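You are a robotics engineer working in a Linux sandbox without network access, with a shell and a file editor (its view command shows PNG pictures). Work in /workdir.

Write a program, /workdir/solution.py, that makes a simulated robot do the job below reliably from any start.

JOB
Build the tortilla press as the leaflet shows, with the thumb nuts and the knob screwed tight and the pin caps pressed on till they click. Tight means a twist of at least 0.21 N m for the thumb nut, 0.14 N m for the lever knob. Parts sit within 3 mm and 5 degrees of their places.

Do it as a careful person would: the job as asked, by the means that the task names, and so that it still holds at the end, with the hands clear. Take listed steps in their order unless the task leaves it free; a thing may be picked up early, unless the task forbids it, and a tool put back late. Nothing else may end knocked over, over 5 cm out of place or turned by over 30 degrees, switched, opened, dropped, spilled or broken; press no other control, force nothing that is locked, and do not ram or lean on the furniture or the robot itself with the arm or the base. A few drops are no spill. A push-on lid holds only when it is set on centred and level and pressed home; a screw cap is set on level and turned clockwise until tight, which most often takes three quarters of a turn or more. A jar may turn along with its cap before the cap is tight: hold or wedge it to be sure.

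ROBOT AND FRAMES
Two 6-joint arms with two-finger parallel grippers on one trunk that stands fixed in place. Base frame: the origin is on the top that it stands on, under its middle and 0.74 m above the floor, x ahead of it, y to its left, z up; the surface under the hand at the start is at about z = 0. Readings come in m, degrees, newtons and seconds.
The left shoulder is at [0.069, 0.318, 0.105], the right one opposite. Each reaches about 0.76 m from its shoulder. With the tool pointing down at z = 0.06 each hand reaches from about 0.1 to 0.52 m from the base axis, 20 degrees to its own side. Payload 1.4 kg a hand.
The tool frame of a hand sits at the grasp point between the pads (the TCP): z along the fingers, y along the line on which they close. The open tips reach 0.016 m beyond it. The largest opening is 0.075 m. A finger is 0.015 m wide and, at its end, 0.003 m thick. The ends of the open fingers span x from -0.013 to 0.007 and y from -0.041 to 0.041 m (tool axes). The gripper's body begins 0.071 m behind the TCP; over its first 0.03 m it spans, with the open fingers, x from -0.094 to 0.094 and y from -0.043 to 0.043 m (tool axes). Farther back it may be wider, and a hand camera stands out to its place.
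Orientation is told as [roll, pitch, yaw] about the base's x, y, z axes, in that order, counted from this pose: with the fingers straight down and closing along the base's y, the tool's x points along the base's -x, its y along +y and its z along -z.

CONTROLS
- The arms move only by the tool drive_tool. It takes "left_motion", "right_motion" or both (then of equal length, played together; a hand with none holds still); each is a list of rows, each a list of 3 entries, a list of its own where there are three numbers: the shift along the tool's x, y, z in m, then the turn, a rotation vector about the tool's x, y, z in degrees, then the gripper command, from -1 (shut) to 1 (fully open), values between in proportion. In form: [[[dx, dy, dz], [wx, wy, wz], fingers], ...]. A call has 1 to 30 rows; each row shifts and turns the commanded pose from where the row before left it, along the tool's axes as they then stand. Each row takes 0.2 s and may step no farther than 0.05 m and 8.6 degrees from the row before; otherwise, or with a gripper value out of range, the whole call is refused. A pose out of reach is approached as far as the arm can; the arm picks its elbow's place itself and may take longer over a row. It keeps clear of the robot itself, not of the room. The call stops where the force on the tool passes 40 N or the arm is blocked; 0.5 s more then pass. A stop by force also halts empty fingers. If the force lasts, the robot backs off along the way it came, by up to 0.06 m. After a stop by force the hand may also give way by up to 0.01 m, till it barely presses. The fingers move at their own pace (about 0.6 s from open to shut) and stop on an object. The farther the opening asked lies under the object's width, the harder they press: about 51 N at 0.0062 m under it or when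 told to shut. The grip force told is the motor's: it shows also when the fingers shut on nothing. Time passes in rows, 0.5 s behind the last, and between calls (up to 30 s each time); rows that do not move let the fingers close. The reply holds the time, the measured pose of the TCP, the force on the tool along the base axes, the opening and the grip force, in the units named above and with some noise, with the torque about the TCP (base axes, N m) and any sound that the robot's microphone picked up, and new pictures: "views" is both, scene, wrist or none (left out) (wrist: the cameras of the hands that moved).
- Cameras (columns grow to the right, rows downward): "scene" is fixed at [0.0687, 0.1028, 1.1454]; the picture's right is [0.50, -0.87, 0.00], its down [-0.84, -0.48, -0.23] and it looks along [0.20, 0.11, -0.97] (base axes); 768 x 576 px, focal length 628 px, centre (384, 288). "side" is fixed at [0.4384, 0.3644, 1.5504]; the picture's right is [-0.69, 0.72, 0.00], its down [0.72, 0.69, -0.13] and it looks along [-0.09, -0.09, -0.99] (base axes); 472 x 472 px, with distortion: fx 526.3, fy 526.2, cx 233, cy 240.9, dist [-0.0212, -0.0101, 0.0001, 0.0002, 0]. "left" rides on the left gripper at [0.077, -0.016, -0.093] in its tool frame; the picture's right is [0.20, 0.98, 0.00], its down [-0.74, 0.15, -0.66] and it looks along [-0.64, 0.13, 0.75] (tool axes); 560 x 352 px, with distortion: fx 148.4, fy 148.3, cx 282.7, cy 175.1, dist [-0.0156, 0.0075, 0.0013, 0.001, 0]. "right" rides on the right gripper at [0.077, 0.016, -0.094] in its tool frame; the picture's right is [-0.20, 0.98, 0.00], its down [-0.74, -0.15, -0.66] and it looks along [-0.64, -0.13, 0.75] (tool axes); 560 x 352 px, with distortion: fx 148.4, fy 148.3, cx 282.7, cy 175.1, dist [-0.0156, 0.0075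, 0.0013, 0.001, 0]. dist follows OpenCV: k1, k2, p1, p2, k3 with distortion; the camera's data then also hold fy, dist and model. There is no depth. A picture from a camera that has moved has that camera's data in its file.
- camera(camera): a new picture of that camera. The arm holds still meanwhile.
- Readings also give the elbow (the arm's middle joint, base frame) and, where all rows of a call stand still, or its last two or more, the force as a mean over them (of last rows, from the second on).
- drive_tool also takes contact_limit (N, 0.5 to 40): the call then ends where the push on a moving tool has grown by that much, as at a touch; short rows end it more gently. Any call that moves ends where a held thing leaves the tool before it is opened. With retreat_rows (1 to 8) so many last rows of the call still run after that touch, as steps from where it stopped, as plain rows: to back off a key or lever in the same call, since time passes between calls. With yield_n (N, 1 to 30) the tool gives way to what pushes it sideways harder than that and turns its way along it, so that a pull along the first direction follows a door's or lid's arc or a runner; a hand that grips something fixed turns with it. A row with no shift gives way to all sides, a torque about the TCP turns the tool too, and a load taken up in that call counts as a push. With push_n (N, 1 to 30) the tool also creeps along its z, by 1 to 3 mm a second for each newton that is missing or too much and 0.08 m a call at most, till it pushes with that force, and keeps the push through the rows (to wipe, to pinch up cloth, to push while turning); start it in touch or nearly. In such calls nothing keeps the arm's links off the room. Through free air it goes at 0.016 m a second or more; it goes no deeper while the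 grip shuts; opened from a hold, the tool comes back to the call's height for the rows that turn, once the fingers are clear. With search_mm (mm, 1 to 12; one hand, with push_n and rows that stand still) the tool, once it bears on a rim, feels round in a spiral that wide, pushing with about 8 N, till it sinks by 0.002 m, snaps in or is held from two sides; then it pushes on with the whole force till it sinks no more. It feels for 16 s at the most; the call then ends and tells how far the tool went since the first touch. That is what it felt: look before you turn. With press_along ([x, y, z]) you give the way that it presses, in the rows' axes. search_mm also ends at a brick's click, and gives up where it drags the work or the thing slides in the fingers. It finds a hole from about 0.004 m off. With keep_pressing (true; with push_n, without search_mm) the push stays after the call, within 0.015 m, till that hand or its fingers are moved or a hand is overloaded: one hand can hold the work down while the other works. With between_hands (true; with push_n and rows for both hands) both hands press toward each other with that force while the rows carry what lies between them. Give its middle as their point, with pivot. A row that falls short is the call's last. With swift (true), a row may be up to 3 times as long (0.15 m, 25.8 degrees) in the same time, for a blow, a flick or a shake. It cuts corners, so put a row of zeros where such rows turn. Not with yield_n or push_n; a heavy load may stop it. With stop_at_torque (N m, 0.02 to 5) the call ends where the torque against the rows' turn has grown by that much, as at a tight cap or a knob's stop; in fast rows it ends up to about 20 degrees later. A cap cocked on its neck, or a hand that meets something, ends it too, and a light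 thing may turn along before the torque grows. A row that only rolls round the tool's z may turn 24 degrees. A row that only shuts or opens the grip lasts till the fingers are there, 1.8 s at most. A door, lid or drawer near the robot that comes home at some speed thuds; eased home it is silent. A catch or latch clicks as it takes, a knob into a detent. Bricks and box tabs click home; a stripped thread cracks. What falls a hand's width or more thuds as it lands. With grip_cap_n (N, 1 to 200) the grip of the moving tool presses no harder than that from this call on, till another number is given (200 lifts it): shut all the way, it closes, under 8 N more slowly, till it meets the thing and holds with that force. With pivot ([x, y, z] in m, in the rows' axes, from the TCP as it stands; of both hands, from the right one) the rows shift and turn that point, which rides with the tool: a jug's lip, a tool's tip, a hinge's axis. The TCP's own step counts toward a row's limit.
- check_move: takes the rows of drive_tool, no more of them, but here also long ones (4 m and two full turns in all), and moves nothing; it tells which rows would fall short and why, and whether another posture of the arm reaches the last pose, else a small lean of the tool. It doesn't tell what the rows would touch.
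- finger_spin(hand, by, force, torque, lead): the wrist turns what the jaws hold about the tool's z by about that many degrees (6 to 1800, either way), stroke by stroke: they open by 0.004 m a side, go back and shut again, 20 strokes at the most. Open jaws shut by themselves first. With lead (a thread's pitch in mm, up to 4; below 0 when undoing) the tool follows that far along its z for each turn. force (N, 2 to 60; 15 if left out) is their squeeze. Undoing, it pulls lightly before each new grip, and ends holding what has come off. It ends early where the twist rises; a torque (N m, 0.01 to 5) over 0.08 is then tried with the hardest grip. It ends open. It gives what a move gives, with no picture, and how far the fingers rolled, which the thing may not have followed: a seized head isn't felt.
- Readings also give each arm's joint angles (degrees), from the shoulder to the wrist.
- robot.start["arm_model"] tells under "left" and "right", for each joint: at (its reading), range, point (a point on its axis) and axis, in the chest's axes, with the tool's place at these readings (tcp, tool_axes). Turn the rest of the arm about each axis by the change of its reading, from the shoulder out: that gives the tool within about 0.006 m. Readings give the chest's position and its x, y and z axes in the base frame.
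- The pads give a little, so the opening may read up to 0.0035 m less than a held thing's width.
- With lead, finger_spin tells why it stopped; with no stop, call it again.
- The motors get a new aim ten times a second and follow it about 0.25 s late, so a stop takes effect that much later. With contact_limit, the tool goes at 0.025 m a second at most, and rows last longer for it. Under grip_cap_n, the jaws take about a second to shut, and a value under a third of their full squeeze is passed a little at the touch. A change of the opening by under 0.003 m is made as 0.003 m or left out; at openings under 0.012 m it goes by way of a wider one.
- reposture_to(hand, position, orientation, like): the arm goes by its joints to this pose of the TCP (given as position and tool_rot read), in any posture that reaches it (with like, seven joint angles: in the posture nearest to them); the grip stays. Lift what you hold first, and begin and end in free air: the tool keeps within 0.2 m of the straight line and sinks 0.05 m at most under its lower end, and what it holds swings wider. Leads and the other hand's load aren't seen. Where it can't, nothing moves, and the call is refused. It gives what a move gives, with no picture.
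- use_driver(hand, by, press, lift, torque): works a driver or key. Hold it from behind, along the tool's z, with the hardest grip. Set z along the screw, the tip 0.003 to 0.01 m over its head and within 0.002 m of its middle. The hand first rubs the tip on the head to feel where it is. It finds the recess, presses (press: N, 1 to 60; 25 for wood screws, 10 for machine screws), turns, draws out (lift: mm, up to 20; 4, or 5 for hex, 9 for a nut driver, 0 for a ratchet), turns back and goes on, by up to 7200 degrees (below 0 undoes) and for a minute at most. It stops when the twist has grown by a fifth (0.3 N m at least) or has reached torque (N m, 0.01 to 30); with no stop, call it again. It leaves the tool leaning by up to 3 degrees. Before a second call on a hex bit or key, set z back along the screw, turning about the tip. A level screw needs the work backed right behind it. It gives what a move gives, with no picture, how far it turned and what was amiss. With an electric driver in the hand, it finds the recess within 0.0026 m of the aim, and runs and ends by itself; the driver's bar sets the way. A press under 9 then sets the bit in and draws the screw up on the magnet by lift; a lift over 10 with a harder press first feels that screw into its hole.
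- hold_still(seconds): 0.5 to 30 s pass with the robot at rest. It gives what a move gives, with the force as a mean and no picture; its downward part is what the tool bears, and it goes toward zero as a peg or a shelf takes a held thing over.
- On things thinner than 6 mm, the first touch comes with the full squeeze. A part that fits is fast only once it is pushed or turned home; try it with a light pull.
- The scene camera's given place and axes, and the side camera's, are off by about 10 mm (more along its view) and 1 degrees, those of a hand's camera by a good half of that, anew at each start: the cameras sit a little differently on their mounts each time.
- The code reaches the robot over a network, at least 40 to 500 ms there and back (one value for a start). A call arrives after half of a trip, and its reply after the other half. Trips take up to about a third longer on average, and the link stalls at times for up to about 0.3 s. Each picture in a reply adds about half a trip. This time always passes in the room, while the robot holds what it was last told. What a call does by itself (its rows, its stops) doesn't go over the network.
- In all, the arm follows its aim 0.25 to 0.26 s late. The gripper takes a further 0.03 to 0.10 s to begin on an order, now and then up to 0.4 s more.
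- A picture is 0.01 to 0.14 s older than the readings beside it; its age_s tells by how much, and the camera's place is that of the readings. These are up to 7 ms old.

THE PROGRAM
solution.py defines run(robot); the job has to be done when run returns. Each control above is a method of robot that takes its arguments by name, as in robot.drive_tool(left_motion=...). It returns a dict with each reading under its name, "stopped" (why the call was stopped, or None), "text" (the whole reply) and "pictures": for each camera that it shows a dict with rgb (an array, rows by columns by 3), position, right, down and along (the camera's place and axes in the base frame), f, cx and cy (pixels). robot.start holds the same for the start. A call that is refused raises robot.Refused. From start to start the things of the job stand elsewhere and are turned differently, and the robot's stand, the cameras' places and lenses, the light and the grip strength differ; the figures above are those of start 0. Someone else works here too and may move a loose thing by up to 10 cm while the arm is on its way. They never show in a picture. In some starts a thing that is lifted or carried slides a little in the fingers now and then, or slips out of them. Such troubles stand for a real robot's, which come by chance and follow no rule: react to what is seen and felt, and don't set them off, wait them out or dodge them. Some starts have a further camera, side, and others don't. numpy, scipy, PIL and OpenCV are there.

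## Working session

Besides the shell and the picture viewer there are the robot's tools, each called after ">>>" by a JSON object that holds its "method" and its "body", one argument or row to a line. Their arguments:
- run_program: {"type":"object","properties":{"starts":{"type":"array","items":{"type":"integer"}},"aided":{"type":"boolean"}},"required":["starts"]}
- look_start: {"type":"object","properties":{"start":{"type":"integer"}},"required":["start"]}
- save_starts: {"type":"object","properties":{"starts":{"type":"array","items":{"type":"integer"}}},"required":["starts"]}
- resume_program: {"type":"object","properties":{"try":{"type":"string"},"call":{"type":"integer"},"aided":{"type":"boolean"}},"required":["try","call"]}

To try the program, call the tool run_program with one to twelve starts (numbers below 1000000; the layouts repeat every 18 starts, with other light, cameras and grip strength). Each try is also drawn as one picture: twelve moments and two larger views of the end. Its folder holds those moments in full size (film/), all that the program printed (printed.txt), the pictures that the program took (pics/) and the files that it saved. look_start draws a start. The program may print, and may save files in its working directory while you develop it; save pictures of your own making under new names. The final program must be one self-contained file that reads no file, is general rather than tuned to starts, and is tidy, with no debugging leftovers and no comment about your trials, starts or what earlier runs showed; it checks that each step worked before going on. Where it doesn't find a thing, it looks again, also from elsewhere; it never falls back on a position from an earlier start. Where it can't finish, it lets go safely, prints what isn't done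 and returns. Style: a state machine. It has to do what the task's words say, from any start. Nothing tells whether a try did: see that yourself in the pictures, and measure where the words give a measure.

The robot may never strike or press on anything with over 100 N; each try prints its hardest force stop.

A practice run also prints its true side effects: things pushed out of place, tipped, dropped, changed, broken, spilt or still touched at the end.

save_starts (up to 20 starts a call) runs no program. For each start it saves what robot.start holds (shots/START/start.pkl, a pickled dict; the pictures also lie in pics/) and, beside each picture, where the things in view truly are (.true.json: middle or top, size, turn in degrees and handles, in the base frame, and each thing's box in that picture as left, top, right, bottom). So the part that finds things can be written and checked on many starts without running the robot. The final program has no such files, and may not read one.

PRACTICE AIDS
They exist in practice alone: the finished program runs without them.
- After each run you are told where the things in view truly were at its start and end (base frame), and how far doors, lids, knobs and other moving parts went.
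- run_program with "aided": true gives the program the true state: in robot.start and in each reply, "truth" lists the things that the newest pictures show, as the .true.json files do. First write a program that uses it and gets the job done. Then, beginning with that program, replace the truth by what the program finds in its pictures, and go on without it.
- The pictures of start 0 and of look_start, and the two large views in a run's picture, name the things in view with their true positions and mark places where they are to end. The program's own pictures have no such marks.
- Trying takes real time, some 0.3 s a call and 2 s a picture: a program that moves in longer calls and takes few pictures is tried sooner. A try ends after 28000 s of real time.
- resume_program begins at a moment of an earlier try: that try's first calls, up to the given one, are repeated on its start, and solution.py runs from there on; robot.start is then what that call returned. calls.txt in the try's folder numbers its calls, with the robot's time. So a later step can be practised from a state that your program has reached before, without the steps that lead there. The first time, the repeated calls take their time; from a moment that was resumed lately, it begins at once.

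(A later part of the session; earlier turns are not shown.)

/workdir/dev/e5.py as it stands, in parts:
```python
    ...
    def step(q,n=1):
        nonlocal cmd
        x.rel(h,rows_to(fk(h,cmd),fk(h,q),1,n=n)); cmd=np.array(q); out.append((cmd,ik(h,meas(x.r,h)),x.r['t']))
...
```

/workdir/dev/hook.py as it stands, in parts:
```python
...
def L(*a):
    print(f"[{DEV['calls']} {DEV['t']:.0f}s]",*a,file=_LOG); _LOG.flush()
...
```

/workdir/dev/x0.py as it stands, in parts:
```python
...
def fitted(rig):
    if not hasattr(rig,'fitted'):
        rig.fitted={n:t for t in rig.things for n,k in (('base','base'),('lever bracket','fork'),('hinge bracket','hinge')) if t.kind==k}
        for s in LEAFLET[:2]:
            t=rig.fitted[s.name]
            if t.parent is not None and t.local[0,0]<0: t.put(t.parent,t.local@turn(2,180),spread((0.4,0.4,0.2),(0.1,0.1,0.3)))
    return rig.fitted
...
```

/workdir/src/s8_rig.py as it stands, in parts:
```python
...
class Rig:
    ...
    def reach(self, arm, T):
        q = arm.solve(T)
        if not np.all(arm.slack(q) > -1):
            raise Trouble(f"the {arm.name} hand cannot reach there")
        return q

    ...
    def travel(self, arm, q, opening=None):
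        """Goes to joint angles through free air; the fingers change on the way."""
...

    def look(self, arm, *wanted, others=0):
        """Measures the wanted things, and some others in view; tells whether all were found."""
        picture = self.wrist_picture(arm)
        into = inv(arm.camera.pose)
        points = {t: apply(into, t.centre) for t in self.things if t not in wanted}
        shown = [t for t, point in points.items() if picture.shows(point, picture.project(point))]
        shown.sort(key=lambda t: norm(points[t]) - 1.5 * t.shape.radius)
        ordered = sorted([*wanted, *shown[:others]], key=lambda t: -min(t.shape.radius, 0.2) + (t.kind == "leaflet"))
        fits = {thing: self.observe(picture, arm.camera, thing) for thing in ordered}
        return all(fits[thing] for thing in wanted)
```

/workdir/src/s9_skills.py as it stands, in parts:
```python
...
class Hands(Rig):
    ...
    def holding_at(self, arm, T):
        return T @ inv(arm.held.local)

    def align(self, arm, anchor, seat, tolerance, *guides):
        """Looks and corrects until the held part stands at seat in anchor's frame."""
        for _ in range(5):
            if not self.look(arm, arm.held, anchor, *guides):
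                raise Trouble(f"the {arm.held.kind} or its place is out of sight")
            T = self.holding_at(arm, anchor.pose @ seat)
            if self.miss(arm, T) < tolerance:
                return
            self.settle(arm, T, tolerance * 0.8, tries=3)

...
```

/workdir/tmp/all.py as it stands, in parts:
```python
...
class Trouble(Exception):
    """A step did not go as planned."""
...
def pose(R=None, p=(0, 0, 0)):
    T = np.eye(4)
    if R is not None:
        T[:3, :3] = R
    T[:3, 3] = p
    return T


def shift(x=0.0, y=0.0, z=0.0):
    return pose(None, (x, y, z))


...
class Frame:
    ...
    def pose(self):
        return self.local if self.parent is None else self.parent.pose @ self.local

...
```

```bash
cd /workdir/dev; for f in build.sh hook.py truth.py x0.py x3.py x6.py show.sh crop.py lib.py t_feas.py; do echo "#### $f"; cat $f; done
```

```text
#### build.sh
#!/bin/bash
# usage: build.sh [dev files...]  -> solution.py = src + hook + dev files ; no args = final
cd /workdir
cat src/s*.py > solution.py
if [ $# -gt 0 ]; then cat dev/truth.py dev/hook.py >> solution.py; for f in "$@"; do cat dev/$f >> solution.py; done; fi
python -m py_compile solution.py && wc -l solution.py
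#### hook.py

# ======================= development hook =======================
import os,sys,pickle,time,glob
np.set_printoptions(precision=2,suppress=True,linewidth=200)
_LOG=open('log.txt','w') if 'runs' in os.getcwd() else sys.stdout
DEV=dict(calls=0,pic=0,last=None,im=None,t=0)
def L(*a):
    print(f"[{DEV['calls']} {DEV['t']:.0f}s]",*a,file=_LOG); _LOG.flush()
def mmdeg(T): d=untwist(T); return np.r_[d[:3]/MM,d[3:]/DEG]
_call=Rig.call
def call(self,control,**kw):
    DEV['calls']+=1
    r=_call(self,control,**kw); DEV['t']=r['t']
    if control!='camera':
        s=control
        for a in self.arms:
            if a.name+'_motion' in kw or kw.get('hand')==a.name:
                s+=f" {a.name[0]} n={len(kw.get(a.name+'_motion',[]))} p={a.hand.pose[:3,3]/MM} lag={(a.as_read(a.q)[:3,3]-a.as_read(a.aim-(a.command(a.q)-a.q))[:3,3])/MM} dq={a.q-a.aim} F={r[a.name+'_wrist_force']} M={r[a.name+'_wrist_torque']} w={a.width/MM:.1f}/{r[a.name+'_finger_force']}"
                with open('joints.txt','a') as f: print(a.name,len(kw.get(a.name+'_motion',[])),-sum(f[2][2] for f in a.joints.load)/9.81,int(a.aim_known),*a.q,*a.aim,*r[a.name+'_wrist_force'],*r[a.name+'_wrist_torque'],file=f)
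        extra=[l for l in r['text'].split('\n') if not l.startswith(('left','right','t:','chest'))]
        L(s,{k:v for k,v in kw.items() if 'motion' not in k and control!='reposture_to'} or '',r['stopped'] or '',' | '.join(extra)[:300])
    return r
Rig.call=call
_picture=Rig.picture
def picture(self,camera):
    DEV['calls']+=1; r=self.robot.camera(camera=camera); p=Picture(r['pictures'][camera])
    with open(f"view{DEV['calls']:04d}.pkl",'wb') as f: pickle.dump(dict(camera=camera,data={k:v for k,v in r['pictures'][camera].items() if k!='rgb'},truth=r.get('truth'),arms={a.name:(a.q,a.width,a.camera.pose,a.hand.pose,a.held and self.things.index(a.held)) for a in self.arms},things=[(t.kind,t.pose,t.parent is not None) for t in self.things]),f)
    DEV['truth']=r.get('truth')
    for a in self.arms:
        if a.name==camera:
            seat=inv(a.as_read(a.q))@p.stated_pose; d=mmdeg(DEV.setdefault(camera,seat)@inv(seat))
            L('picture',camera)
    return p
Rig.picture=picture
def _flush():
    if DEV['im'] is not None: cv2.imwrite(DEV['name'],DEV['im'][...,::-1],[cv2.IMWRITE_JPEG_QUALITY,88])
_observe=Rig.observe
_fit_shape=fit_shape
def fit_shape(*a):
    DEV['fit']=_fit_shape(*a); return DEV['fit']
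def observe(self,picture,viewer,thing,*a,**k):
    before=inv(viewer.pose)@thing.pose; t0=time.process_time()
    fit=_observe(self,picture,viewer,thing,*a,**k); raw=DEV['fit']
    T=inv(viewer.pose)@thing.pose
    if DEV['last'] is not picture:
        DEV['last']=picture; DEV['im']=cv2.resize(picture.rgb,None,fx=2,fy=2,interpolation=cv2.INTER_CUBIC); DEV['name']=f"ov{DEV['calls']:04d}_{picture.size[0]}.jpg"
    U=T if fit or not raw else before@twist(raw.offset)
    i,_=picture.outline(thing.shape,U,self.screen(viewer,thing),gap=2)
    for u in picture.project(apply(U,thing.shape.points[i])): cv2.circle(DEV['im'],(int((u[0]*2+.5)*8),int((u[1]*2+.5)*8)),5,(0,255,0) if fit else (255,0,255),-1,cv2.LINE_AA,3)
    _flush()
    P=self.belief.relation(viewer,thing)[2]
    L('   see',thing.kind,'OK' if fit else 'NO',f'{raw.score:.2f}/{raw.size:.0f}' if raw else None,'d',mmdeg(inv(before)@U),'sd',np.sqrt(np.diag(P))/np.r_[[MM]*3,[DEG]*3],f'{time.process_time()-t0:.2f}s')
    return fit
Rig.observe=observe
def aided_things(rig,leaflet=None):
    for t in rig.robot.start['truth']:
        k,T=truth_pose(t)
        if k!='leaflet': add_thing(rig,k,T)
    if leaflet: add_thing(rig,'leaflet',shift(*leaflet[:2])@turn(2,leaflet[2])@shift(-0.0965)@turn(1,27),8)
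def add_thing(rig,k,T,mm=2):
    th=Thing(rig.belief,k,T,spread(0.01,0.01)); th.blur(th.looseness((mm,mm,0.15),(0.05,0.05,mm*0.6))); rig.things.append(th); return th
def truth_report(rig,*kinds):
    for t in rig.reply.get('truth',[]):
        k,T=truth_pose(t)
        if k in kinds: L('TRUTH',{a:b for a,b in t.items() if a not in('box',)})
class _P(pickle.Pickler):
    def persistent_id(self,o):
        if o is DEV.get('robot'): return 'robot'
        if isinstance(o,type) and globals().get(o.__name__) is o and o.__module__==__name__: return 'class:'+o.__name__
        return None
class _U(pickle.Unpickler):
    def persistent_load(self,i): return DEV['robot'] if i=='robot' else globals()[i[6:]]
def checkpoint(obj,rig,tag=''):
    rig.call('hold_still',seconds=0.5); DEV['robot']=rig.robot; keep=rig.reply; rig.reply={k:v for k,v in keep.items() if k!='pictures'}
    with open(f"cp{DEV['calls']:04d}_{DEV['t']:.2f}.pkl",'wb') as f: _P(f).dump((DEV['calls'],obj))
    rig.reply=keep; L('CHECKPOINT',tag)
def restore(robot):
    if robot.start['t']<0.5: return None
    DEV['robot']=robot; start=os.getcwd().split('_')[-1]
    files=sorted(f for f in glob.glob(f"/workdir/runs/*_{start}/cp*.pkl") if abs(float(f.split('_')[-1][:-4])-robot.start['t'])<0.011)
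    DEV['calls'],obj=_U(open(files[-1],'rb')).load(); [setattr(a.joints,'load',[]) for a in obj.arms if not isinstance(a.joints.load,list)]; L('restored',files[-1]); return obj
#### truth.py
TRUTH_KINDS={'press base':('base',90),'hinge bracket':('hinge',90),'lever bracket':('fork',90),'pressing plate':('plate',90),'press lever':('lever',90),'wear pad':('pad',0),'thumb nut':('nut',0),'lever knob':('knob',0),'pin cap':('cap',29),'pivot pin':('pin',-34),'pin rest':('rest',90),'tortilla press leaflet':('leaflet',90)}
def truth_pose(t):
    key,dy=TRUTH_KINDS[t['name']]; c=np.array(t['centre'],float); R=turn(2,t['yaw']+dy)
    if key=='leaflet': return key,shift(c[0],c[1])@R@shift(-0.0965)@turn(1,27)
    p=c-R[:3,:3]@SHAPES[key].middle; p[2]={'pin':0.0106,'cap':0.0109}.get(key,0)
    return key,pose(R[:3,:3],p)
#### x0.py

LF={'4':(0.625,0.03,-89+90),'13':(0.645,0.064,0)}
def setup(robot):
    rig=Hands(robot); aided_things(rig,LF[os.getcwd().split('start')[-1]])
    base=next(t for t in rig.things if t.kind=='base')
    for arm in rig.arms:
        rig.view(arm,np.array([0.3,0.3*arm.side]),0.13); rig.look(arm,others=6)
        rig.view(arm,base.centre+(0,0.12*arm.side,0),0.13,60); rig.look(arm,others=6)
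        rig.view(arm,base.centre+(0,0.12*arm.side,0),0.13,-60); rig.look(arm,others=6)
        L(arm.name,'foot',mmdeg(inv(arm.mount)@arm.foot.pose),'offs',arm.joints.offsets,'cam',arm.camera.local[:3,3]/MM)
        rig.park(arm)
    return rig
def loose(rig,kind): return [t for t in rig.things if t.kind==kind and t.parent is None]
def fitted(rig):
    if not hasattr(rig,'fitted'):
        rig.fitted={n:t for t in rig.things for n,k in (('base','base'),('lever bracket','fork'),('hinge bracket','hinge')) if t.kind==k}
        for s in LEAFLET[:2]:
            t=rig.fitted[s.name]
            if t.parent is not None and t.local[0,0]<0: t.put(t.parent,t.local@turn(2,180),spread((0.4,0.4,0.2),(0.1,0.1,0.3)))
    return rig.fitted
STEP={s.name:s for s in LEAFLET}
def fetch(rig,name,arms=None,park=True):
    step=STEP[name]; how=HANDLING[step.kind]; anchor=fitted(rig)[step.anchor]; seat=step.seat
    c=rig.choose(loose(rig,step.kind),anchor.pose@seat,arms or rig.arms); arm=c.arm; L('CHOICE',name,arm.name,c.cost,mmdeg(c.grip),mmdeg(c.goal))
    if park: rig.park(rig.other(arm))
    rig.pick(arm,c.thing,c.grip)
    hover=pose(None,how.way*how.travel)@seat@c.goal
    rig.travel(arm,rig.reach(arm,rig.holding_at(arm,anchor.pose@hover)))
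    fitted(rig)[name]=c.thing
    return arm,c.thing,anchor,seat@c.goal,hover
def set_down(rig,name,over=0.002):
    arm,thing,anchor,seat,hover=fetch(rig,name); base=fitted(rig)['base']; how=HANDLING[thing.kind]
    rig.align(arm,anchor,hover,0.7*MM,*([base] if anchor is not base else []))
    checkpoint(rig,rig,name+' hover')
    L('SHORT',rig.ease(arm,rig.holding_at(arm,anchor.pose@pose(None,-how.way*over)@seat),int(how.travel/0.002)+3)/MM-over/MM)
    rig.look(arm,thing,anchor); L('IN PLACE',mmdeg(inv(anchor.pose@seat)@thing.pose)); truth_report(rig,thing.kind)
    return arm,thing,anchor,seat
def leave(rig,arm,thing,anchor,seat):
    base=fitted(rig)['base']; rig.let_go(arm,base); thing.blur(thing.looseness(0.7,0.5))
    rig.slide(arm,raised(arm.hand.pose,0.03)); rig.look(arm,thing,anchor,base); L('LEFT',mmdeg(inv(anchor.pose@seat)@thing.pose)); truth_report(rig,thing.kind,'base')
#### x3.py
def arc(rig,arm,A,grip,a0,a1,dz0,dz1,step=8):
    n=int(np.ceil(abs(a1-a0)/step)); sh=np.arange(1,n+1)/n
    return [(rig.reach(arm,raised(A@turn(2,a0+(a1-a0)*s)@grip,dz0+(dz1-dz0)*s))+arm.bias) for s in sh]
def run(robot):
    rig=restore(robot); base=next(t for t in rig.things if t.kind=='base'); arm=rig.arms[0]
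    nut=next(t for t in rig.things if t.kind=='nut' and t.parent is base); seat=LEAFLET[4][1]
    def rep(tag):
        r=next(t for t in rig.reply['truth'] if t['name']=='thumb nut' and t['centre'][2]>0.02)
        b=next(t for t in rig.reply['truth'] if t['name']=='press base')
        print(tag,r['centre'],r['yaw'],r['tilt'],r['foot_top_z'],b['centre'][:2],b['yaw'],'M',rig.reply['left_wrist_torque'][2],'dq6',round((arm.q-arm.aim)[5],2),rig.reply['stopped'])
    arm.bias[:]=(0.2,-0.3,0,0,0,0); z=0.008
    grip=HANDLING['nut'].grips[4].pose; A=base.pose@seat
    A=A@turn(2,heading(inv(A)@arm.hand.pose@inv(grip)))
    for k in range(14):
        rig.drive({arm:[(arm.aim,0.040)]*2+[(q,0.040) for q in arc(rig,arm,A,grip,0,180,z,z,15)]},swift=True); rep('back')
        rig.set_fingers(arm,SHUT)
        st=rig.drive({arm:[(q,SHUT) for q in arc(rig,arm,A,grip,180,0,z-0.001,z-0.002,15)]},swift=True,stop_at_torque=0.25,grip_cap_n=15); rep('turned')
        z=max(z-0.0005,0.003)
        if st: print(rig.reply['text'][-300:]); break
    checkpoint(rig,rig,'end')
#### x6.py
def run(robot):
    rig=restore(robot); base=fitted(rig)['base']; arm=rig.arms[0]
    nut=next(t for t in rig.things if t.kind=='nut' and t.parent is base); nut.put(base,shift(z=0.003)@LEAFLET[4].seat,spread(0.5,0.2))
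    arm.aim=arm.q; arm.bias[:]=0; rig.arms[1].bias[:]=0
    rig.drive({arm:[(arm.aim,0.04)]*2},grip_cap_n=200); rig.slide(arm,raised(arm.hand.pose,0.04))
    leave(rig,*set_down(rig,'plate')); checkpoint(rig,rig,'plate')
    set_down(rig,'hinge pin'); checkpoint(rig,rig,'pin in')
#### show.sh
#!/bin/bash
# show.sh [run prefix] [grep -v pattern] [tail n]
d=$(ls -d /workdir/runs/${1:-0}* | tail -1); echo $d
grep -v "picture\|hold_still\|TRUTH.*'foot_top_z': \[0.0, 0.0[0-3]\|${2:-zzzz}" $d/log.txt | sed "s/'size': [^]]*], //; s/ sd \[.*//; s/ M=[^]]*]//; s/  */ /g" | cut -c1-${4:-190} | tail -${3:-50}
#### crop.py
import sys,cv2,glob
from viz import *
d=sys.argv[1]; x0,y0,x1,y1=map(int,sys.argv[2].split(',')); k=float(sys.argv[3]); ims=[]
for n in sys.argv[4:]:
    f=sorted(glob.glob(f'/workdir/runs/{d}*/ov{int(n):04d}_*.jpg'))[-1] if n.isdigit() else sorted(glob.glob(f'/workdir/runs/{d}*/pics/{n}*.png'))[-1]
    im=cv2.imread(f); s=2 if n.isdigit() else 1
    c=cv2.resize(im[y0*s:y1*s,x0*s:x1*s],None,fx=k/s,fy=k/s,interpolation=cv2.INTER_CUBIC); c=(255*(c/255.)**0.75).astype('uint8')
    cv2.putText(c,n,(4,16),0,0.6,(0,255,255),2); ims.append(c)
cv2.imwrite('/workdir/tmp/a.png',tile(ims,max(1,min(len(ims),1500//ims[0].shape[1]))))
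#### lib.py
import os,pickle,json,sys,time,glob
os.environ['OMP_NUM_THREADS']='1'
exec(compile(''.join(open(f).read() for f in sorted(glob.glob('/workdir/src/s*.py'))),'/workdir/tmp/all.py','exec'))
open('/workdir/tmp/all.py','w').write(''.join(open(f).read() for f in sorted(glob.glob('/workdir/src/s*.py'))))
from viz import *
np.set_printoptions(precision=4,suppress=True,linewidth=170)
exec(open('/workdir/dev/truth.py').read())
def load_start(s): return pickle.load(open(f'/workdir/shots/{s}/start.pkl','rb'))
def load_truth(s):
    T={}
    for f in sorted(glob.glob(f'/workdir/shots/{s}/pics/*.true.json')):
        for t in json.load(open(f))['things']: T[t['name'],tuple(t['centre'])]=t
    return [truth_pose(t) for t in T.values()]
#### t_feas.py
from lib import *
for s in range(18):
    st=load_start(s); B=Belief(); arms={n:Arm(B,n,st) for n in SIDES}; TH=load_truth(s)
    base=next(T for k,T in TH if k=='base')
    TH.append(('leaflet',shift(base[0,3]+0.17,base[1,3]*0.5)@turn(1,27)))
    free=list(range(len(TH))); out=[]; t0=time.time()
    for kind,seat in LEAFLET:
        H=HANDLING[kind]; best=(np.inf,None); can={}
        for i in free:
            if TH[i][0]!=kind: continue
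            for n,arm in arms.items():
                sp=Space(arm,H.width+0.012,[(SHAPES[k],T) for j,(k,T) in enumerate(TH) if j!=i])
                _,a=rate_grips(sp,kind,TH[i][1],H.turns,Z,0.03)
                sp.opening=H.width+0.006
                _,b=rate_grips(sp,kind,base@seat,H.seat_turns,base[:3,:3]@H.way,H.travel)
                c=a+b+[g.cost for g in H.grips]; can[i,n]=(a.min(),b.min())
                if c.min()<best[0] or best[1] is None: best=(c.min(),i,n)
        i=best[1]
        if np.isfinite(best[0]): out.append(f'{kind}:{best[2][0]}{best[0]:.1f}')
        else: out.append(f'{kind}:**pick'+''.join(n[0] for n in arms if np.isfinite(can[i,n][0]))+'/put'+''.join(n[0] for n in arms if np.isfinite(can[i,n][1])))
        TH[i]=(kind,base@seat); free.remove(i)
    print(s,base[:2,3].round(2),' '.join(out),round(time.time()-t0,1))
```

View /workdir/start0/pics/000_scene.png

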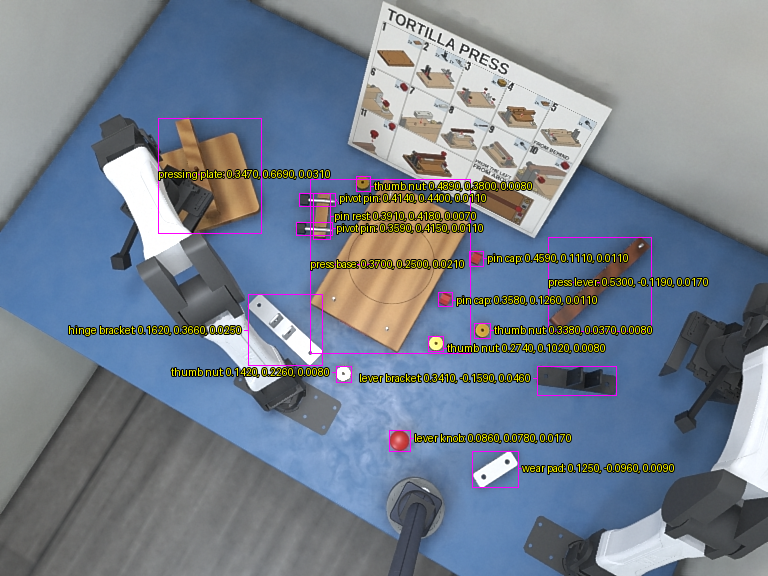

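```bash
cd /workdir; ls start0/pics shots shots/13 shots/13/pics; ls runs/019_start13; cat dev/viz.py; dev/show.sh 019 zzzz 40
```

```text
shots:
0
1
10
11
12
13
14
15
16
17
2
3
4
5
6
7
8
9

shots/13:
pics
start.pkl

shots/13/pics:
000_left.json
000_left.png
000_left.true.json
000_right.json
000_right.png
000_right.true.json
000_scene.json
000_scene.png
000_scene.true.json
000_side.json
000_side.png
000_side.true.json

start0/pics:
000_left.json
000_left.png
000_right.json
000_right.png
000_scene.json
000_scene.png
000_side.json
000_side.png
calls.txt
film
film.png
joints.txt
log.txt
ov0164_560.jpg
ov0166_560.jpg
ov0172_560.jpg
ov0174_560.jpg
pics
printed.txt
solution.py
view0164.pkl
view0166.pkl
view0172.pkl
view0174.pkl
import cv2,numpy as np
def zoom(im,x0,y0,x1,y1,k,gamma=1.0,grid=20):
    c=cv2.resize(im[y0:y1,x0:x1],None,fx=k,fy=k,interpolation=cv2.INTER_CUBIC)
    if gamma!=1: c=(255*(c/255.)**gamma).astype(np.uint8)
    if grid:
        for x in range((x0//grid+1)*grid,x1,grid):
            X=int((x-x0+.5)*k-.5); cv2.line(c,(X,0),(X,8),(0,255,255),1); cv2.putText(c,str(x),(X-12,20),0,0.4,(0,255,255),1)
            for y in range((y0//grid+1)*grid,y1,grid): cv2.circle(c,(X,int((y-y0+.5)*k-.5)),1,(0,255,255),-1)
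        for y in range((y0//grid+1)*grid,y1,grid):
            Y=int((y-y0+.5)*k-.5); cv2.line(c,(0,Y),(8,Y),(0,255,255),1); cv2.putText(c,str(y),(10,Y+4),0,0.4,(0,255,255),1)
    return c
def tile(ims,n):
    H=max(i.shape[0] for i in ims);W=max(i.shape[1] for i in ims)
    ims=[cv2.copyMakeBorder(i,0,H-i.shape[0],0,W-i.shape[1],cv2.BORDER_CONSTANT) for i in ims]
    while len(ims)%n: ims.append(ims[0]*0)
    return np.vstack([np.hstack(ims[i:i+n]) for i in range(0,len(ims),n)])
/workdir/runs/019_start13
[159 0s] restored /workdir/runs/016_start13/cp0159_335.20.pkl
[160 336s] drive_tool l n=2 p=[418.33 118.18 48.06] lag=[-0.1 0.3 -0. ] dq=[ 0.02 -0.01 0.02 -0. 0. 0.22] F=[-0.9, 0.7, -1.0] w=39.6/0.1 {'grip_cap_n': 200} 
[161 338s] drive_tool l n=6 p=[418.28 118.45 84.28] lag=[ 0.22 0.76 -3.79] dq=[ 0.06 0.15 0.62 -0.68 0.06 0.56] F=[-0.4, 0.9, -0.8] w=39.6/0.1 
[161 338s] CHOICE plate left 0.07445559804917062 [ 7.5 0. 36. 0. 180. 0. ] [ 0. -0. 0. -0. 0. -0.]
[162 339s] reposture_to l n=0 p=[418.83 118.35 83.98] lag=[ 0.72 0.56 -4.09] dq=[ 0.04 0.14 0.68 -0.87 0.1 0.54] F=[1.7, -0.7, -0.5] w=39.6/0.0 
[163 343s] drive_tool l n=13 p=[445.22 416.41 74.42] lag=[-0.43 -0.91 3.38] dq=[-0.08 -0.49 0.02 0.21 -0.07 -0. ] F=[-5.7, -1.7, -0.8] w=42.7/0.1 
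[164 343s] see plate OK 0.55/630 d [-0.18 -2.08 -0.86 -0.1 0.09 -0.01]
[164 343s] see rest OK 0.64/243 d [-0.59 0.42 -0.07 0.01 0.01 0.02]
[164 343s] see pin OK 0.35/154 d [ 1.09 0.41 -0.09 -0.01 -0.03 0.2 ]
[164 343s] see nut OK 0.55/88 d [ 0.07 0.1 0.05 -0.02 -0. 0. ]
[165 347s] drive_tool l n=14 p=[445.73 417.39 64.59] lag=[0.2 0.69 0.56] dq=[ 0.08 0.03 -0.19 0.09 0.01 0.06] F=[1.6, 0.7, -0.1] w=42.7/0.1 
[166 347s] see plate OK 0.55/641 d [-0.19 -0.73 0.1 0.01 0.04 0.01]
[167 349s] drive_tool l n=4 p=[443.9 417.06 39.75] lag=[-1.51 0.57 0.72] dq=[ 0.19 -0.11 -0.06 0.32 -0.01 0.23] F=[0.8, 1.0, 1.1] w=42.7/0.1 
[168 353s] drive_tool l n=14 p=[444.85 416.83 35.43] lag=[-0.41 -0.56 -0.65] dq=[ 0.04 0.03 -0. 0.03 -0.05 -0.08] F=[-1.5, -1.2, -0.2] w=42.7/0.1 
[169 356s] drive_tool l n=14 p=[445.56 417.24 36.52] lag=[0.29 0.04 0.45] dq=[ 0.04 0.1 -0.25 0.21 -0.13 0.25] F=[0.5, -0.4, -0.8] w=42.7/0.1 
[170 357s] drive_tool l n=2 p=[445.67 417.2 36.52] lag=[0.16 0.01 0.09] dq=[ 0.05 0.13 -0.3 0.23 -0.13 0.15] F=[3.2, 0.4, 1.4] w=27.8/57.4 
[171 360s] drive_tool l n=7 p=[445.6 417.18 68.17] lag=[-0.09 0.07 -3.31] dq=[ 0.02 1.71 1.01 -1.56 -0.38 0.17] F=[-2.1, -1.2, -5.3] w=27.8/57.9 
[172 360s] see plate OK 0.52/724 d [-0.16 0.28 0.25 0.08 0.02 0.2 ]
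[173 364s] drive_tool l n=18 p=[319.47 42.9 101.89] lag=[-0.39 0.48 3.48] dq=[-0.03 0.69 0.73 -0.68 1.08 0.15] F=[2.1, -0.7, -2.7] w=27.8/58.2 
[174 364s] see base OK 0.63/39 d [ 0.13 0.02 -0.02 0. -0.02 -0.01]
[174 364s] see plate OK 0.49/723 d [ 0.04 0.05 0.03 -0.01 0.02 -0.03]
[174 364s] see hinge NO None d [0. 0. 0. 0. 0. 0.]
```

```bash
cd /workdir; python - <<'E'
s=open('src/s9_skills.py').read()
s=s.replace('''            if not self.look(arm, arm.held, anchor, *guides):
                raise Trouble(f"the {arm.held.kind} or its place is out of sight")
''','''            if not self.look(arm, arm.held, also=(anchor, *guides)):
                raise Trouble(f"the {arm.held.kind} is not in the fingers")
''')
open('src/s9_skills.py','w').write(s)
s=open('src/s8_rig.py').read()
s=s.replace('def look(self, arm, *wanted, others=0):','def look(self, arm, *wanted, also=(), others=0):')
s=s.replace('for t in self.things if t not in wanted}','for t in self.things if t not in (*wanted, *also)}')
s=s.replace('sorted([*wanted, *shown[:others]]','sorted([*wanted, *also, *shown[:others]]')
open('src/s8_rig.py','w').write(s)
s=open('dev/x0.py').read()
s=s.replace('''    rig.travel(arm,rig.reach(arm,rig.holding_at(arm,anchor.pose@hover)))
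''','''    if step.kind=='plate':
        rig.travel(arm,rig.reach(arm,rig.holding_at(arm,anchor.pose@shift(0,0.07*arm.side,0.025)@hover))); rig.look(arm,c.thing,also=(anchor,fitted(rig)['base']))
    rig.travel(arm,rig.reach(arm,rig.holding_at(arm,anchor.pose@hover)))
''')
s=s.replace("rig.look(arm,thing,anchor); L('IN PLACE'","rig.look(arm,thing,also=(anchor,fitted(rig)['base'])); L('IN PLACE'")
open('dev/x0.py','w').write(s)
E
dev/build.sh x0.py x6.py
```

```text
1617 solution.py
```

>>> {"method": "resume_program", "body": {
  "try": "016_start13",
  "call": 159,
  "aided": true
}}

```text
start 13: the program ran to its end; ended at 521 s after 78 calls; force stops 0; side effects: press hinge pin is still touched; picture: runs/020_start13/film.png
truly, at the start (base frame, m): press base middle [0.311, 0.042, 0.021], turned -84.0 degrees; hinge bracket middle [0.194, 0.382, 0.025], turned -180.0 degrees; lever bracket middle [0.233, -0.162, 0.046], turned -6.0 degrees; pressing plate middle [0.459, 0.417, 0.031], turned -88.0 degrees; pivot pin middle [0.376, 0.227, 0.011], turned 50.0 degrees; wear pad middle [0.299, -0.251, 0.009], turned 5.0 degrees; press lever middle [0.261, -0.462, 0.017], turned 143.0 degrees; pivot pin middle [0.433, 0.244, 0.011], turned 50.0 degrees; thumb nut middle [0.205, 0.195, 0.008], turned 153.0 degrees; thumb nut middle [0.509, 0.155, 0.008], turned 55.0 degrees; thumb nut middle [0.118, -0.195, 0.008], turned -166.0 degrees; thumb nut middle [0.407, -0.22, 0.008], turned -107.0 degrees; pin cap middle [0.261, -0.109, 0.011], turned -24.0 degrees; pin cap middle [0.374, -0.132, 0.011], turned -42.0 degrees; lever knob middle [0.474, -0.286, 0.017], turned 180.0 degrees; pin rest middle [0.408, 0.225, 0.007], turned -73.0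 degrees
truly, at the end (base frame, m): press base middle [0.311, 0.042, 0.021], turned -84.0 degrees; hinge bracket middle [0.43, 0.053, 0.051], turned 96.0 degrees; lever bracket middle [0.194, 0.03, 0.072], turned -84.0 degrees; pressing plate middle [0.336, 0.04, 0.057], turned -82.0 degrees; pivot pin middle [0.43, 0.107, 0.054], turned 39.0 degrees; wear pad middle [0.299, -0.251, 0.009], turned 5.0 degrees; press lever middle [0.261, -0.462, 0.017], turned 143.0 degrees; pivot pin middle [0.433, 0.244, 0.011], turned 48.0 degrees; thumb nut middle [0.421, 0.121, 0.037], turned 69.0 degrees; thumb nut middle [0.509, 0.155, 0.008], turned 55.0 degrees; thumb nut middle [0.118, -0.195, 0.008], turned -166.0 degrees; thumb nut middle [0.407, -0.22, 0.008], turned -107.0 degrees; pin cap middle [0.261, -0.109, 0.011], turned -24.0 degrees; pin cap middle [0.374, -0.132, 0.011], turned -42.0 degrees; lever knob middle [0.474, -0.286, 0.017], turned 180.0 degrees; pin rest middle [0.408, 0.225, 0.007], turned -73.0 degrees
```

```bash
cd /workdir; dev/show.sh 020 "see rest\|see nut" 100 170 | tail -82
```

```text
[189 402s] see base OK 0.62/44 d [-0.34 0.7 0.15 0.04 0.04 0.03]
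[189 402s] see plate OK 0.50/724 d [-0.01 -0. 0. -0.01 -0.01 -0.01]
[189 402s] see hinge NO None d [0. 0. 0. 0. 0. 0.]
[190 406s] drive_tool l n=14 p=[322.42 37.46 98.99] lag=[ 0.13 -1.54 0.83] dq=[ 0.1 1.08 1.07 -1.02 0.92 -0.03] F=[4.6, -2.7, -4.1] w=27.8/58.3 
[191 410s] drive_tool l n=14 p=[321.64 38.93 97.78] lag=[-0.5 0.46 -0.42] dq=[ 0.09 0.98 1.34 -1.08 1.03 -0.1 ] F=[0.9, 0.0, -5.8] w=27.8/58.6 
[192 413s] drive_tool l n=14 p=[321.84 38.54 98.07] lag=[-1.05 -0.63 -0.1 ] dq=[-0.08 1.08 1.22 -0.94 1.01 -0.11] F=[-0.6, -0.5, -5.4] w=27.8/58.1 
[193 413s] see base OK 0.60/48 d [ 0.23 0.02 -0.04 -0.01 -0.01 0.03]
[193 413s] see plate OK 0.50/723 d [-0.01 -0. 0. -0.01 -0. -0.01]
[193 413s] see hinge NO None d [0. 0. 0. 0. 0. 0.]
[194 415s] CHECKPOINT plate hover
[195 421s] drive_tool l n=26 p=[322.38 37.85 62.49] lag=[ 1.06 -0.34 4.35] dq=[ 0.1 0.68 0.8 -0.55 0.86 -0.15] F=[0.9, -0.8, -3.3] w=27.8/58.1 
[195 421s] SHORT 2.3154340555227115
[196 421s] see base OK 0.49/64 d [ 0.26 -0.34 -0.49 -0.05 -0.04 0.1 ]
[196 421s] see plate OK 0.49/723 d [ 0.01 -0. -0.01 -0. 0. -0.02]
[196 421s] see hinge OK 0.28/29 d [-0.35 -0.43 -0.14 0.02 0.01 -0.51]
[196 421s] IN PLACE [ 0.34 -1.06 2.89 -0.33 -0.13 0.45]
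[196 421s] TRUTH {'name': 'pressing plate', 'centre': [0.336, 0.04, 0.058], 'yaw': -82.0, 'tilt': 1, 'foot_top_z': [0.026, 0.09]}
[197 424s] drive_tool l n=4 p=[322.61 38.14 62.73] lag=[ 0.9 0.6 -0.9] dq=[ 0.05 -0.15 0.48 -0.18 0.16 -0.12] F=[0.0, -0.1, -0.8] w=34.8/0.1 
[198 425s] drive_tool l n=4 p=[323.46 37.59 88.77] lag=[ 0.8 -0.57 -3.8 ] dq=[-0.07 0.09 0.79 -0.66 0.09 -0.14] F=[-0.6, 0.5, -0.7] w=34.8/0.1 
[199 425s] see base OK 0.59/180 d [ 1.46 4.57 0.03 0.04 -0.01 1.94]
[199 425s] see plate OK 0.50/670 d [-1.94 -3.63 -1.37 0.6 0.17 -1.83]
[199 425s] see hinge NO 0.18/42 d [-0.6 0.3 -0.03 0.02 -0.01 -2.65]
[199 425s] LEFT [-1.46 -4.73 1.72 0.21 0.05 -1.31]
[199 425s] TRUTH {'name': 'press base', 'centre': [0.311, 0.042, 0.021], 'yaw': -84.0, 'tilt': 0, 'foot_top_z': [0.0, 0.041]}
[199 425s] TRUTH {'name': 'pressing plate', 'centre': [0.336, 0.04, 0.057], 'yaw': -82.0, 'tilt': 0, 'foot_top_z': [0.026, 0.088]}
[200 427s] CHECKPOINT plate
[200 427s] CHOICE hinge pin left 1.105796826254898 [ 0. 15.27 9.36 112.24 112.24 -26.95] [ 0. 0. -0. 0. -15. -0.]
[201 432s] drive_tool l n=19 p=[367.58 258.66 54.21] lag=[ 0.91 1.28 -0.42] dq=[ 0.1 0.17 0.03 0.23 0.18 -0.01] F=[2.6, -0.4, 0.5] w=34.8/0.0 
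[202 432s] see base OK 0.57/358 d [-1.15 -4.51 0.58 -0.15 0.06 -1.36]
[202 432s] see plate OK 0.63/291 d [ 0.36 1.07 0.42 -0.45 0.23 0.6 ]
[202 432s] see pin OK 0.23/94 d [-0.52 0.07 -0.11 0.01 0.04 -0.33]
[202 432s] see leaflet OK 0.57/226 d [ 2.66 -1.47 0.82 0.46 0.16 -1.06]
[203 436s] drive_tool l n=14 p=[367.48 258.76 47.71] lag=[ 0.97 1.17 -0.16] dq=[ 0.14 -0.15 0.38 -0.17 0.07 0. ] F=[0.6, 0.0, 0.4] w=34.8/0.0 
[204 436s] see pin OK 0.25/91 d [-0.26 -0.11 -0.06 -0. 0.01 -0.13]
[205 438s] drive_tool l n=4 p=[367.78 259.48 25.64] lag=[1.36 2.01 2.86] dq=[ 0.44 -0.71 0.36 -0.18 0.13 -0.02] F=[-1.4, 0.1, 1.1] w=34.8/0.1 
[206 441s] drive_tool l n=14 p=[367.72 258.85 19.93] lag=[1.12 0.58 0.07] dq=[ 0.32 -0.13 0.38 -0.33 -0.16 0.24] F=[-0.2, -0.1, -1.0] w=34.8/0.0 
[207 445s] drive_tool l n=14 p=[366.31 259.34 20.36] lag=[-0.38 0.58 0.47] dq=[ 0.28 -0.07 0.12 0.14 0.09 0.1 ] F=[0.2, -0.5, -0.1] w=34.8/0.0 
[208 448s] drive_tool l n=14 p=[366.9 258.34 19.53] lag=[ 0.22 -0.42 -0.33] dq=[ 0.22 -0.05 0.22 -0.1 0.02 0.1 ] F=[0.4, 0.0, -0.5] w=34.8/0.2 
[209 450s] drive_tool l n=2 p=[366.87 258.36 19.53] lag=[ 0.04 0.12 -0.07] dq=[ 0.25 -0.07 0.25 -0.14 0.03 0.03] F=[-0.2, 0.1, 0.4] w=21.1/57.4 
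[210 451s] drive_tool l n=6 p=[367.22 258.12 52.93] lag=[ 0.44 0.19 -1.55] dq=[0.29 0.5 0.16 0.05 0.16 0.2 ] F=[-0.3, 1.2, -1.3] w=21.1/58.3 
[211 451s] see pin OK 0.26/66 d [ 0.02 0.03 -0.19 0.62 -0.01 -0.11]
[212 454s] drive_tool l n=7 p=[417.64 146.66 71.02] lag=[ 0.47 -0.78 2.93] dq=[ 0.33 -0.29 0.29 0.16 -0.28 0.03] F=[-0.4, 0.8, 0.7] w=21.1/57.5 
[213 454s] see base OK 0.50/413 d [-1.54 -0.8 -0.08 -0.17 0.12 -0.3 ]
[213 454s] see hinge NO 0.19/64 d [-1.29 -0.8 0.18 -0.01 -0.02 -0.92]
[213 454s] see pin OK 0.30/63 d [ 0.02 0.02 -0.06 0.17 -0. -0.06]
[214 458s] drive_tool l n=14 p=[416.83 144.76 68.23] lag=[ 0.18 -0.97 0.32] dq=[ 0.15 0.05 0.37 0.03 0.06 -0.07] F=[-0.4, -0.4, -0.9] w=21.1/57.8 
[215 462s] drive_tool l n=14 p=[417.29 145.05 68.81] lag=[0.98 0.03 0.93] dq=[ 0.2 0.01 0.29 -0.02 0.11 0.13] F=[0.4, -0.4, -0.4] w=21.1/57.7 
[216 465s] drive_tool l n=14 p=[416.36 144.72 67.82] lag=[-0.13 -0.67 -0.08] dq=[ 0.16 0.06 0.29 -0.05 -0.04 -0.05] F=[0.4, -0.2, -0.3] w=21.1/58.4 
[217 465s] see base OK 0.52/411 d [-0.36 -0.49 0.26 -0.07 0.09 -0.11]
[217 465s] see hinge OK 0.25/67 d [-0.67 -1.7 0.16 -0. -0.03 -3.65]
[217 465s] see pin OK 0.23/68 d [-0.02 0.03 -0.04 -0.01 0.01 0.01]
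[218 469s] drive_tool l n=14 p=[421.42 143.27 67.66] lag=[-0.26 -0.02 -0.32] dq=[ 0.06 -0.01 0.44 -0.17 0.22 0.03] F=[0.6, 1.0, -0.4] w=21.1/57.9 
[219 473s] drive_tool l n=14 p=[421.5 143.63 68.47] lag=[-0.18 0.38 0.47] dq=[0.19 0.09 0.13 0.29 0.01 0.01] F=[-0.1, -1.0, -0.9] w=21.1/58.0 
[220 476s] drive_tool l n=14 p=[422.19 143.81 68.25] lag=[0.34 0.08 0.28] dq=[0.21 0.06 0.16 0.18 0.02 0.11] F=[-1.9, -0.6, -0.8] w=21.1/58.0 
[221 476s] see base OK 0.52/450 d [ 0.1 0.02 0.24 -0.09 0.11 -0.1 ]
[221 476s] see hinge OK 0.22/72 d [-0.12 -0.15 0.09 -0.01 -0.01 -0.55]
[221 476s] see pin OK 0.22/68 d [ 0. 0.02 -0.01 0.01 0.01 -0.01]
[222 480s] drive_tool l n=14 p=[423.46 143.53 67.82] lag=[ 0.46 -0.1 -0.12] dq=[ 0.17 0.27 -0.12 0.38 0.12 -0.01] F=[-0.9, 0.6, 0.9] w=21.1/58.2 
[223 484s] drive_tool l n=14 p=[422.16 143.64 67.11] lag=[-0.83 -0.01 -0.82] dq=[ 0.2 0.09 0.33 0.06 -0.05 0.09] F=[-2.1, 1.8, -1.8] w=21.1/57.1 
[224 487s] drive_tool l n=14 p=[423.24 144.11 68.6 ] lag=[0.27 0.49 0.68] dq=[ 0.32 -0.01 0.3 0.07 -0.14 0.12] F=[-0.3, 0.6, -0.4] w=21.1/58.4 
[225 487s] see base OK 0.51/452 d [-0.8 -0.43 0.15 -0.08 0.07 -0.29]
[225 487s] see hinge OK 0.21/66 d [-0.28 -0.04 0.04 -0.01 -0.01 -0.22]
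[225 487s] see pin OK 0.25/65 d [ 0.02 -0. -0.02 0.06 0.01 0.04]
[226 491s] drive_tool l n=14 p=[424.24 144.08 68. ] lag=[ 0.42 -0.57 0.16] dq=[ 0.24 0. 0.33 -0.11 -0.13 0.25] F=[-0.5, -0.4, -1.1] w=21.1/58.2 
[227 495s] drive_tool l n=14 p=[423.72 144.67 67.53] lag=[-0.19 -0.16 -0.35] dq=[ 0.16 0.04 0.33 -0.08 0.03 0.08] F=[-0.7, -0.7, -0.7] w=21.1/58.6 
[228 498s] drive_tool l n=14 p=[422.82 144.48 67.33] lag=[-0.8 0.34 -0.55] dq=[ 0.19 0.05 0.36 0.07 -0.01 -0.01] F=[-0.5, 0.7, 0.0] w=21.1/58.0 
[229 498s] see base OK 0.52/457 d [-0.12 -0.09 0.01 -0.03 0.05 -0.06]
[229 498s] see hinge OK 0.21/68 d [-0.11 0.06 0.04 -0.01 -0.01 -0.11]
[229 498s] see pin OK 0.23/69 d [ 0.02 0.01 0.01 -0.03 -0. 0.02]
[230 502s] drive_tool l n=14 p=[423.71 143.91 68.47] lag=[0.15 0.38 0.67] dq=[ 0.3 0.01 0.24 0.26 -0.16 0.37] F=[0.4, 0.0, -0.4] w=21.1/57.6 
[231 506s] drive_tool l n=14 p=[423.39 144.49 68.38] lag=[-0.15 0.98 0.57] dq=[ 0.38 -0.13 0.3 0.29 -0.06 0.1 ] F=[1.1, -0.8, -0.2] w=20.9/57.8 
[232 509s] drive_tool l n=14 p=[425.64 143.55 68.05] lag=[ 1.66 -1.02 0.28] dq=[ 0.29 0.12 0.04 0.08 -0.04 0.15] F=[-1.2, 0.6, -0.5] w=20.9/58.1 
[233 510s] CHECKPOINT hinge pin hover
[234 517s] drive_tool l n=30 p=[422.27 134.42 66.86] lag=[-4.34 48.47 -4.6 ] dq=[ 2.69 -0.99 0.56 6.27 7.75 0.34] F=[3.1, 7.4, 4.5] w=20.9/57.7 
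[235 519s] drive_tool l n=6 p=[422.27 133.99 66.48] lag=[-4.25 51.05 -2.41] dq=[ 2.66 -1.51 0.87 6.21 8.6 0.05] F=[-2.8, 10.7, 3.7] w=20.9/58.0 
[235 519s] SHORT 48.10741114256582
[236 519s] see base OK 0.50/348 d [-1.03 -3.07 0.1 -0.11 0.04 -0.4 ]
[236 519s] see hinge OK 0.23/72 d [-0.89 0.81 0.06 0. -0.01 2.66]
[236 519s] see pin OK 0.23/58 d [ 0.02 -0.01 -0.04 0.08 0.02 0.03]
[236 519s] IN PLACE [ 2.94 53.09 -4.7 10.04 0.33 1.27]
[236 519s] TRUTH {'name': 'pivot pin', 'centre': [0.43, 0.107, 0.054], 'yaw': 39.0, 'tilt': 99, 'foot_top_z': [0.035, 0.073]}
[237 521s] CHECKPOINT pin in
```

View /workdir/runs/020_start13/film.png

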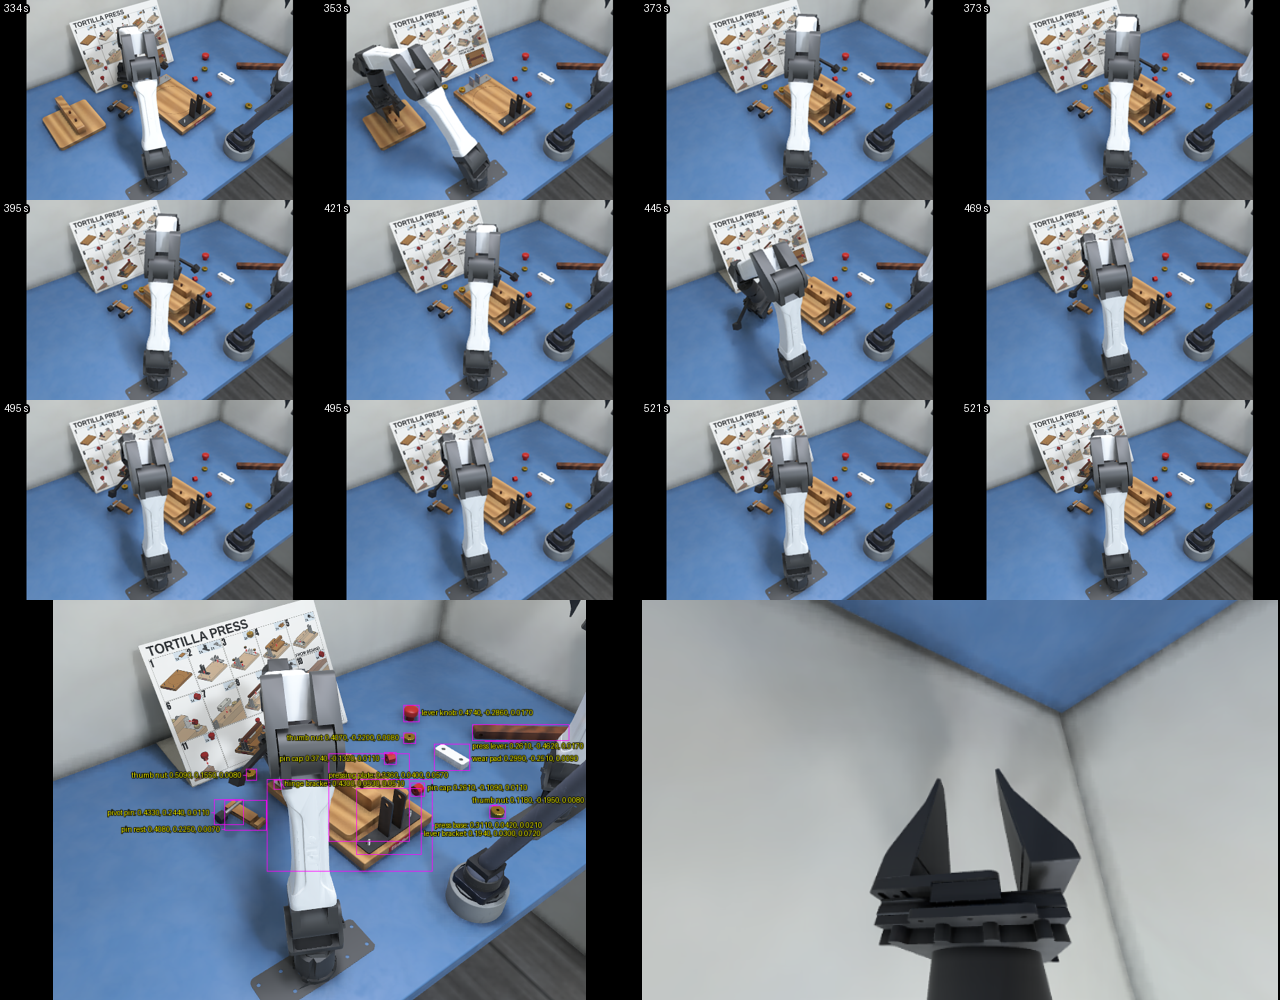

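```bash
cd /workdir; dev/show.sh 020 "see rest\|see nut\|drive" 100 170 | sed -n 8,32p; ls runs/020_start13/ov*; cd dev; python crop.py 020 0,0,560,352 1.3 174 176 193 199 213 229
```

```text
[173 363s] see plate OK 0.53/723 d [-0.29 0.29 0.72 0.04 0.08 0.1 ]
[175 367s] see base OK 0.64/219 d [-0.31 1.3 -0.94 0.3 0.01 0.02]
[175 367s] see plate OK 0.51/724 d [ 0.01 0.07 -0.03 0.03 0.04 -0.01]
[175 367s] see hinge OK 0.36/26 d [ 1.69 -0.47 0.1 -0.01 -0.02 2.12]
[177 369s] see base OK 0.58/52 d [ 0.29 -0.19 -0.17 -0.03 -0.04 0.01]
[177 369s] see plate OK 0.52/725 d [ 0.01 -0. 0.05 -0.02 0. -0.03]
[177 369s] see hinge NO None d [0. 0. 0. 0. 0. 0.]
[181 380s] see base OK 0.64/36 d [-4.87 1.32 0.06 0.02 0.03 0.47]
[181 380s] see plate OK 0.51/723 d [ 0. -0. 0.02 -0.01 -0.01 -0.02]
[181 380s] see hinge NO None d [0. 0. 0. 0. 0. 0.]
[185 391s] see base OK 0.64/50 d [ 4.8 -1.61 -0.04 -0.01 -0.02 -0.58]
[185 391s] see plate OK 0.53/724 d [-0. 0.01 0.01 -0.01 -0. 0. ]
[185 391s] see hinge NO None d [0. 0. 0. 0. 0. 0.]
[189 402s] see base OK 0.62/44 d [-0.34 0.7 0.15 0.04 0.04 0.03]
[189 402s] see plate OK 0.50/724 d [-0.01 -0. 0. -0.01 -0.01 -0.01]
[189 402s] see hinge NO None d [0. 0. 0. 0. 0. 0.]
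[193 413s] see base OK 0.60/48 d [ 0.23 0.02 -0.04 -0.01 -0.01 0.03]
[193 413s] see plate OK 0.50/723 d [-0.01 -0. 0. -0.01 -0. -0.01]
[193 413s] see hinge NO None d [0. 0. 0. 0. 0. 0.]
[194 415s] CHECKPOINT plate hover
[195 421s] SHORT 2.3154340555227115
[196 421s] see base OK 0.49/64 d [ 0.26 -0.34 -0.49 -0.05 -0.04 0.1 ]
[196 421s] see plate OK 0.49/723 d [ 0.01 -0. -0.01 -0. 0. -0.02]
[196 421s] see hinge OK 0.28/29 d [-0.35 -0.43 -0.14 0.02 0.01 -0.51]
[196 421s] IN PLACE [ 0.34 -1.06 2.89 -0.33 -0.13 0.45]
runs/020_start13/ov0164_560.jpg
runs/020_start13/ov0166_560.jpg
runs/020_start13/ov0173_560.jpg
runs/020_start13/ov0175_560.jpg
runs/020_start13/ov0177_560.jpg
runs/020_start13/ov0181_560.jpg
runs/020_start13/ov0185_560.jpg
runs/020_start13/ov0189_560.jpg
runs/020_start13/ov0193_560.jpg
runs/020_start13/ov0196_560.jpg
runs/020_start13/ov0199_560.jpg
runs/020_start13/ov0202_560.jpg
runs/020_start13/ov0204_560.jpg
runs/020_start13/ov0211_560.jpg
runs/020_start13/ov0213_560.jpg
runs/020_start13/ov0217_560.jpg
runs/020_start13/ov0221_560.jpg
runs/020_start13/ov0225_560.jpg
runs/020_start13/ov0229_560.jpg
runs/020_start13/ov0236_560.jpgTraceback (most recent call last):
  File "/workdir/dev/crop.py", line 5, in <module>
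    f=sorted(glob.glob(f'/workdir/runs/{d}*/ov{int(n):04d}_*.jpg'))[-1] if n.isdigit() else sorted(glob.glob(f'/workdir/runs/{d}*/pics/{n}*.png'))[-1]
      ~~~~~~~~~~~~~~~~~~~~~~~~~~~~~~~~~~~~~~~~~~~~~~~~~~~~~~~~~~~~~^^^^
IndexError: list index out of range
```

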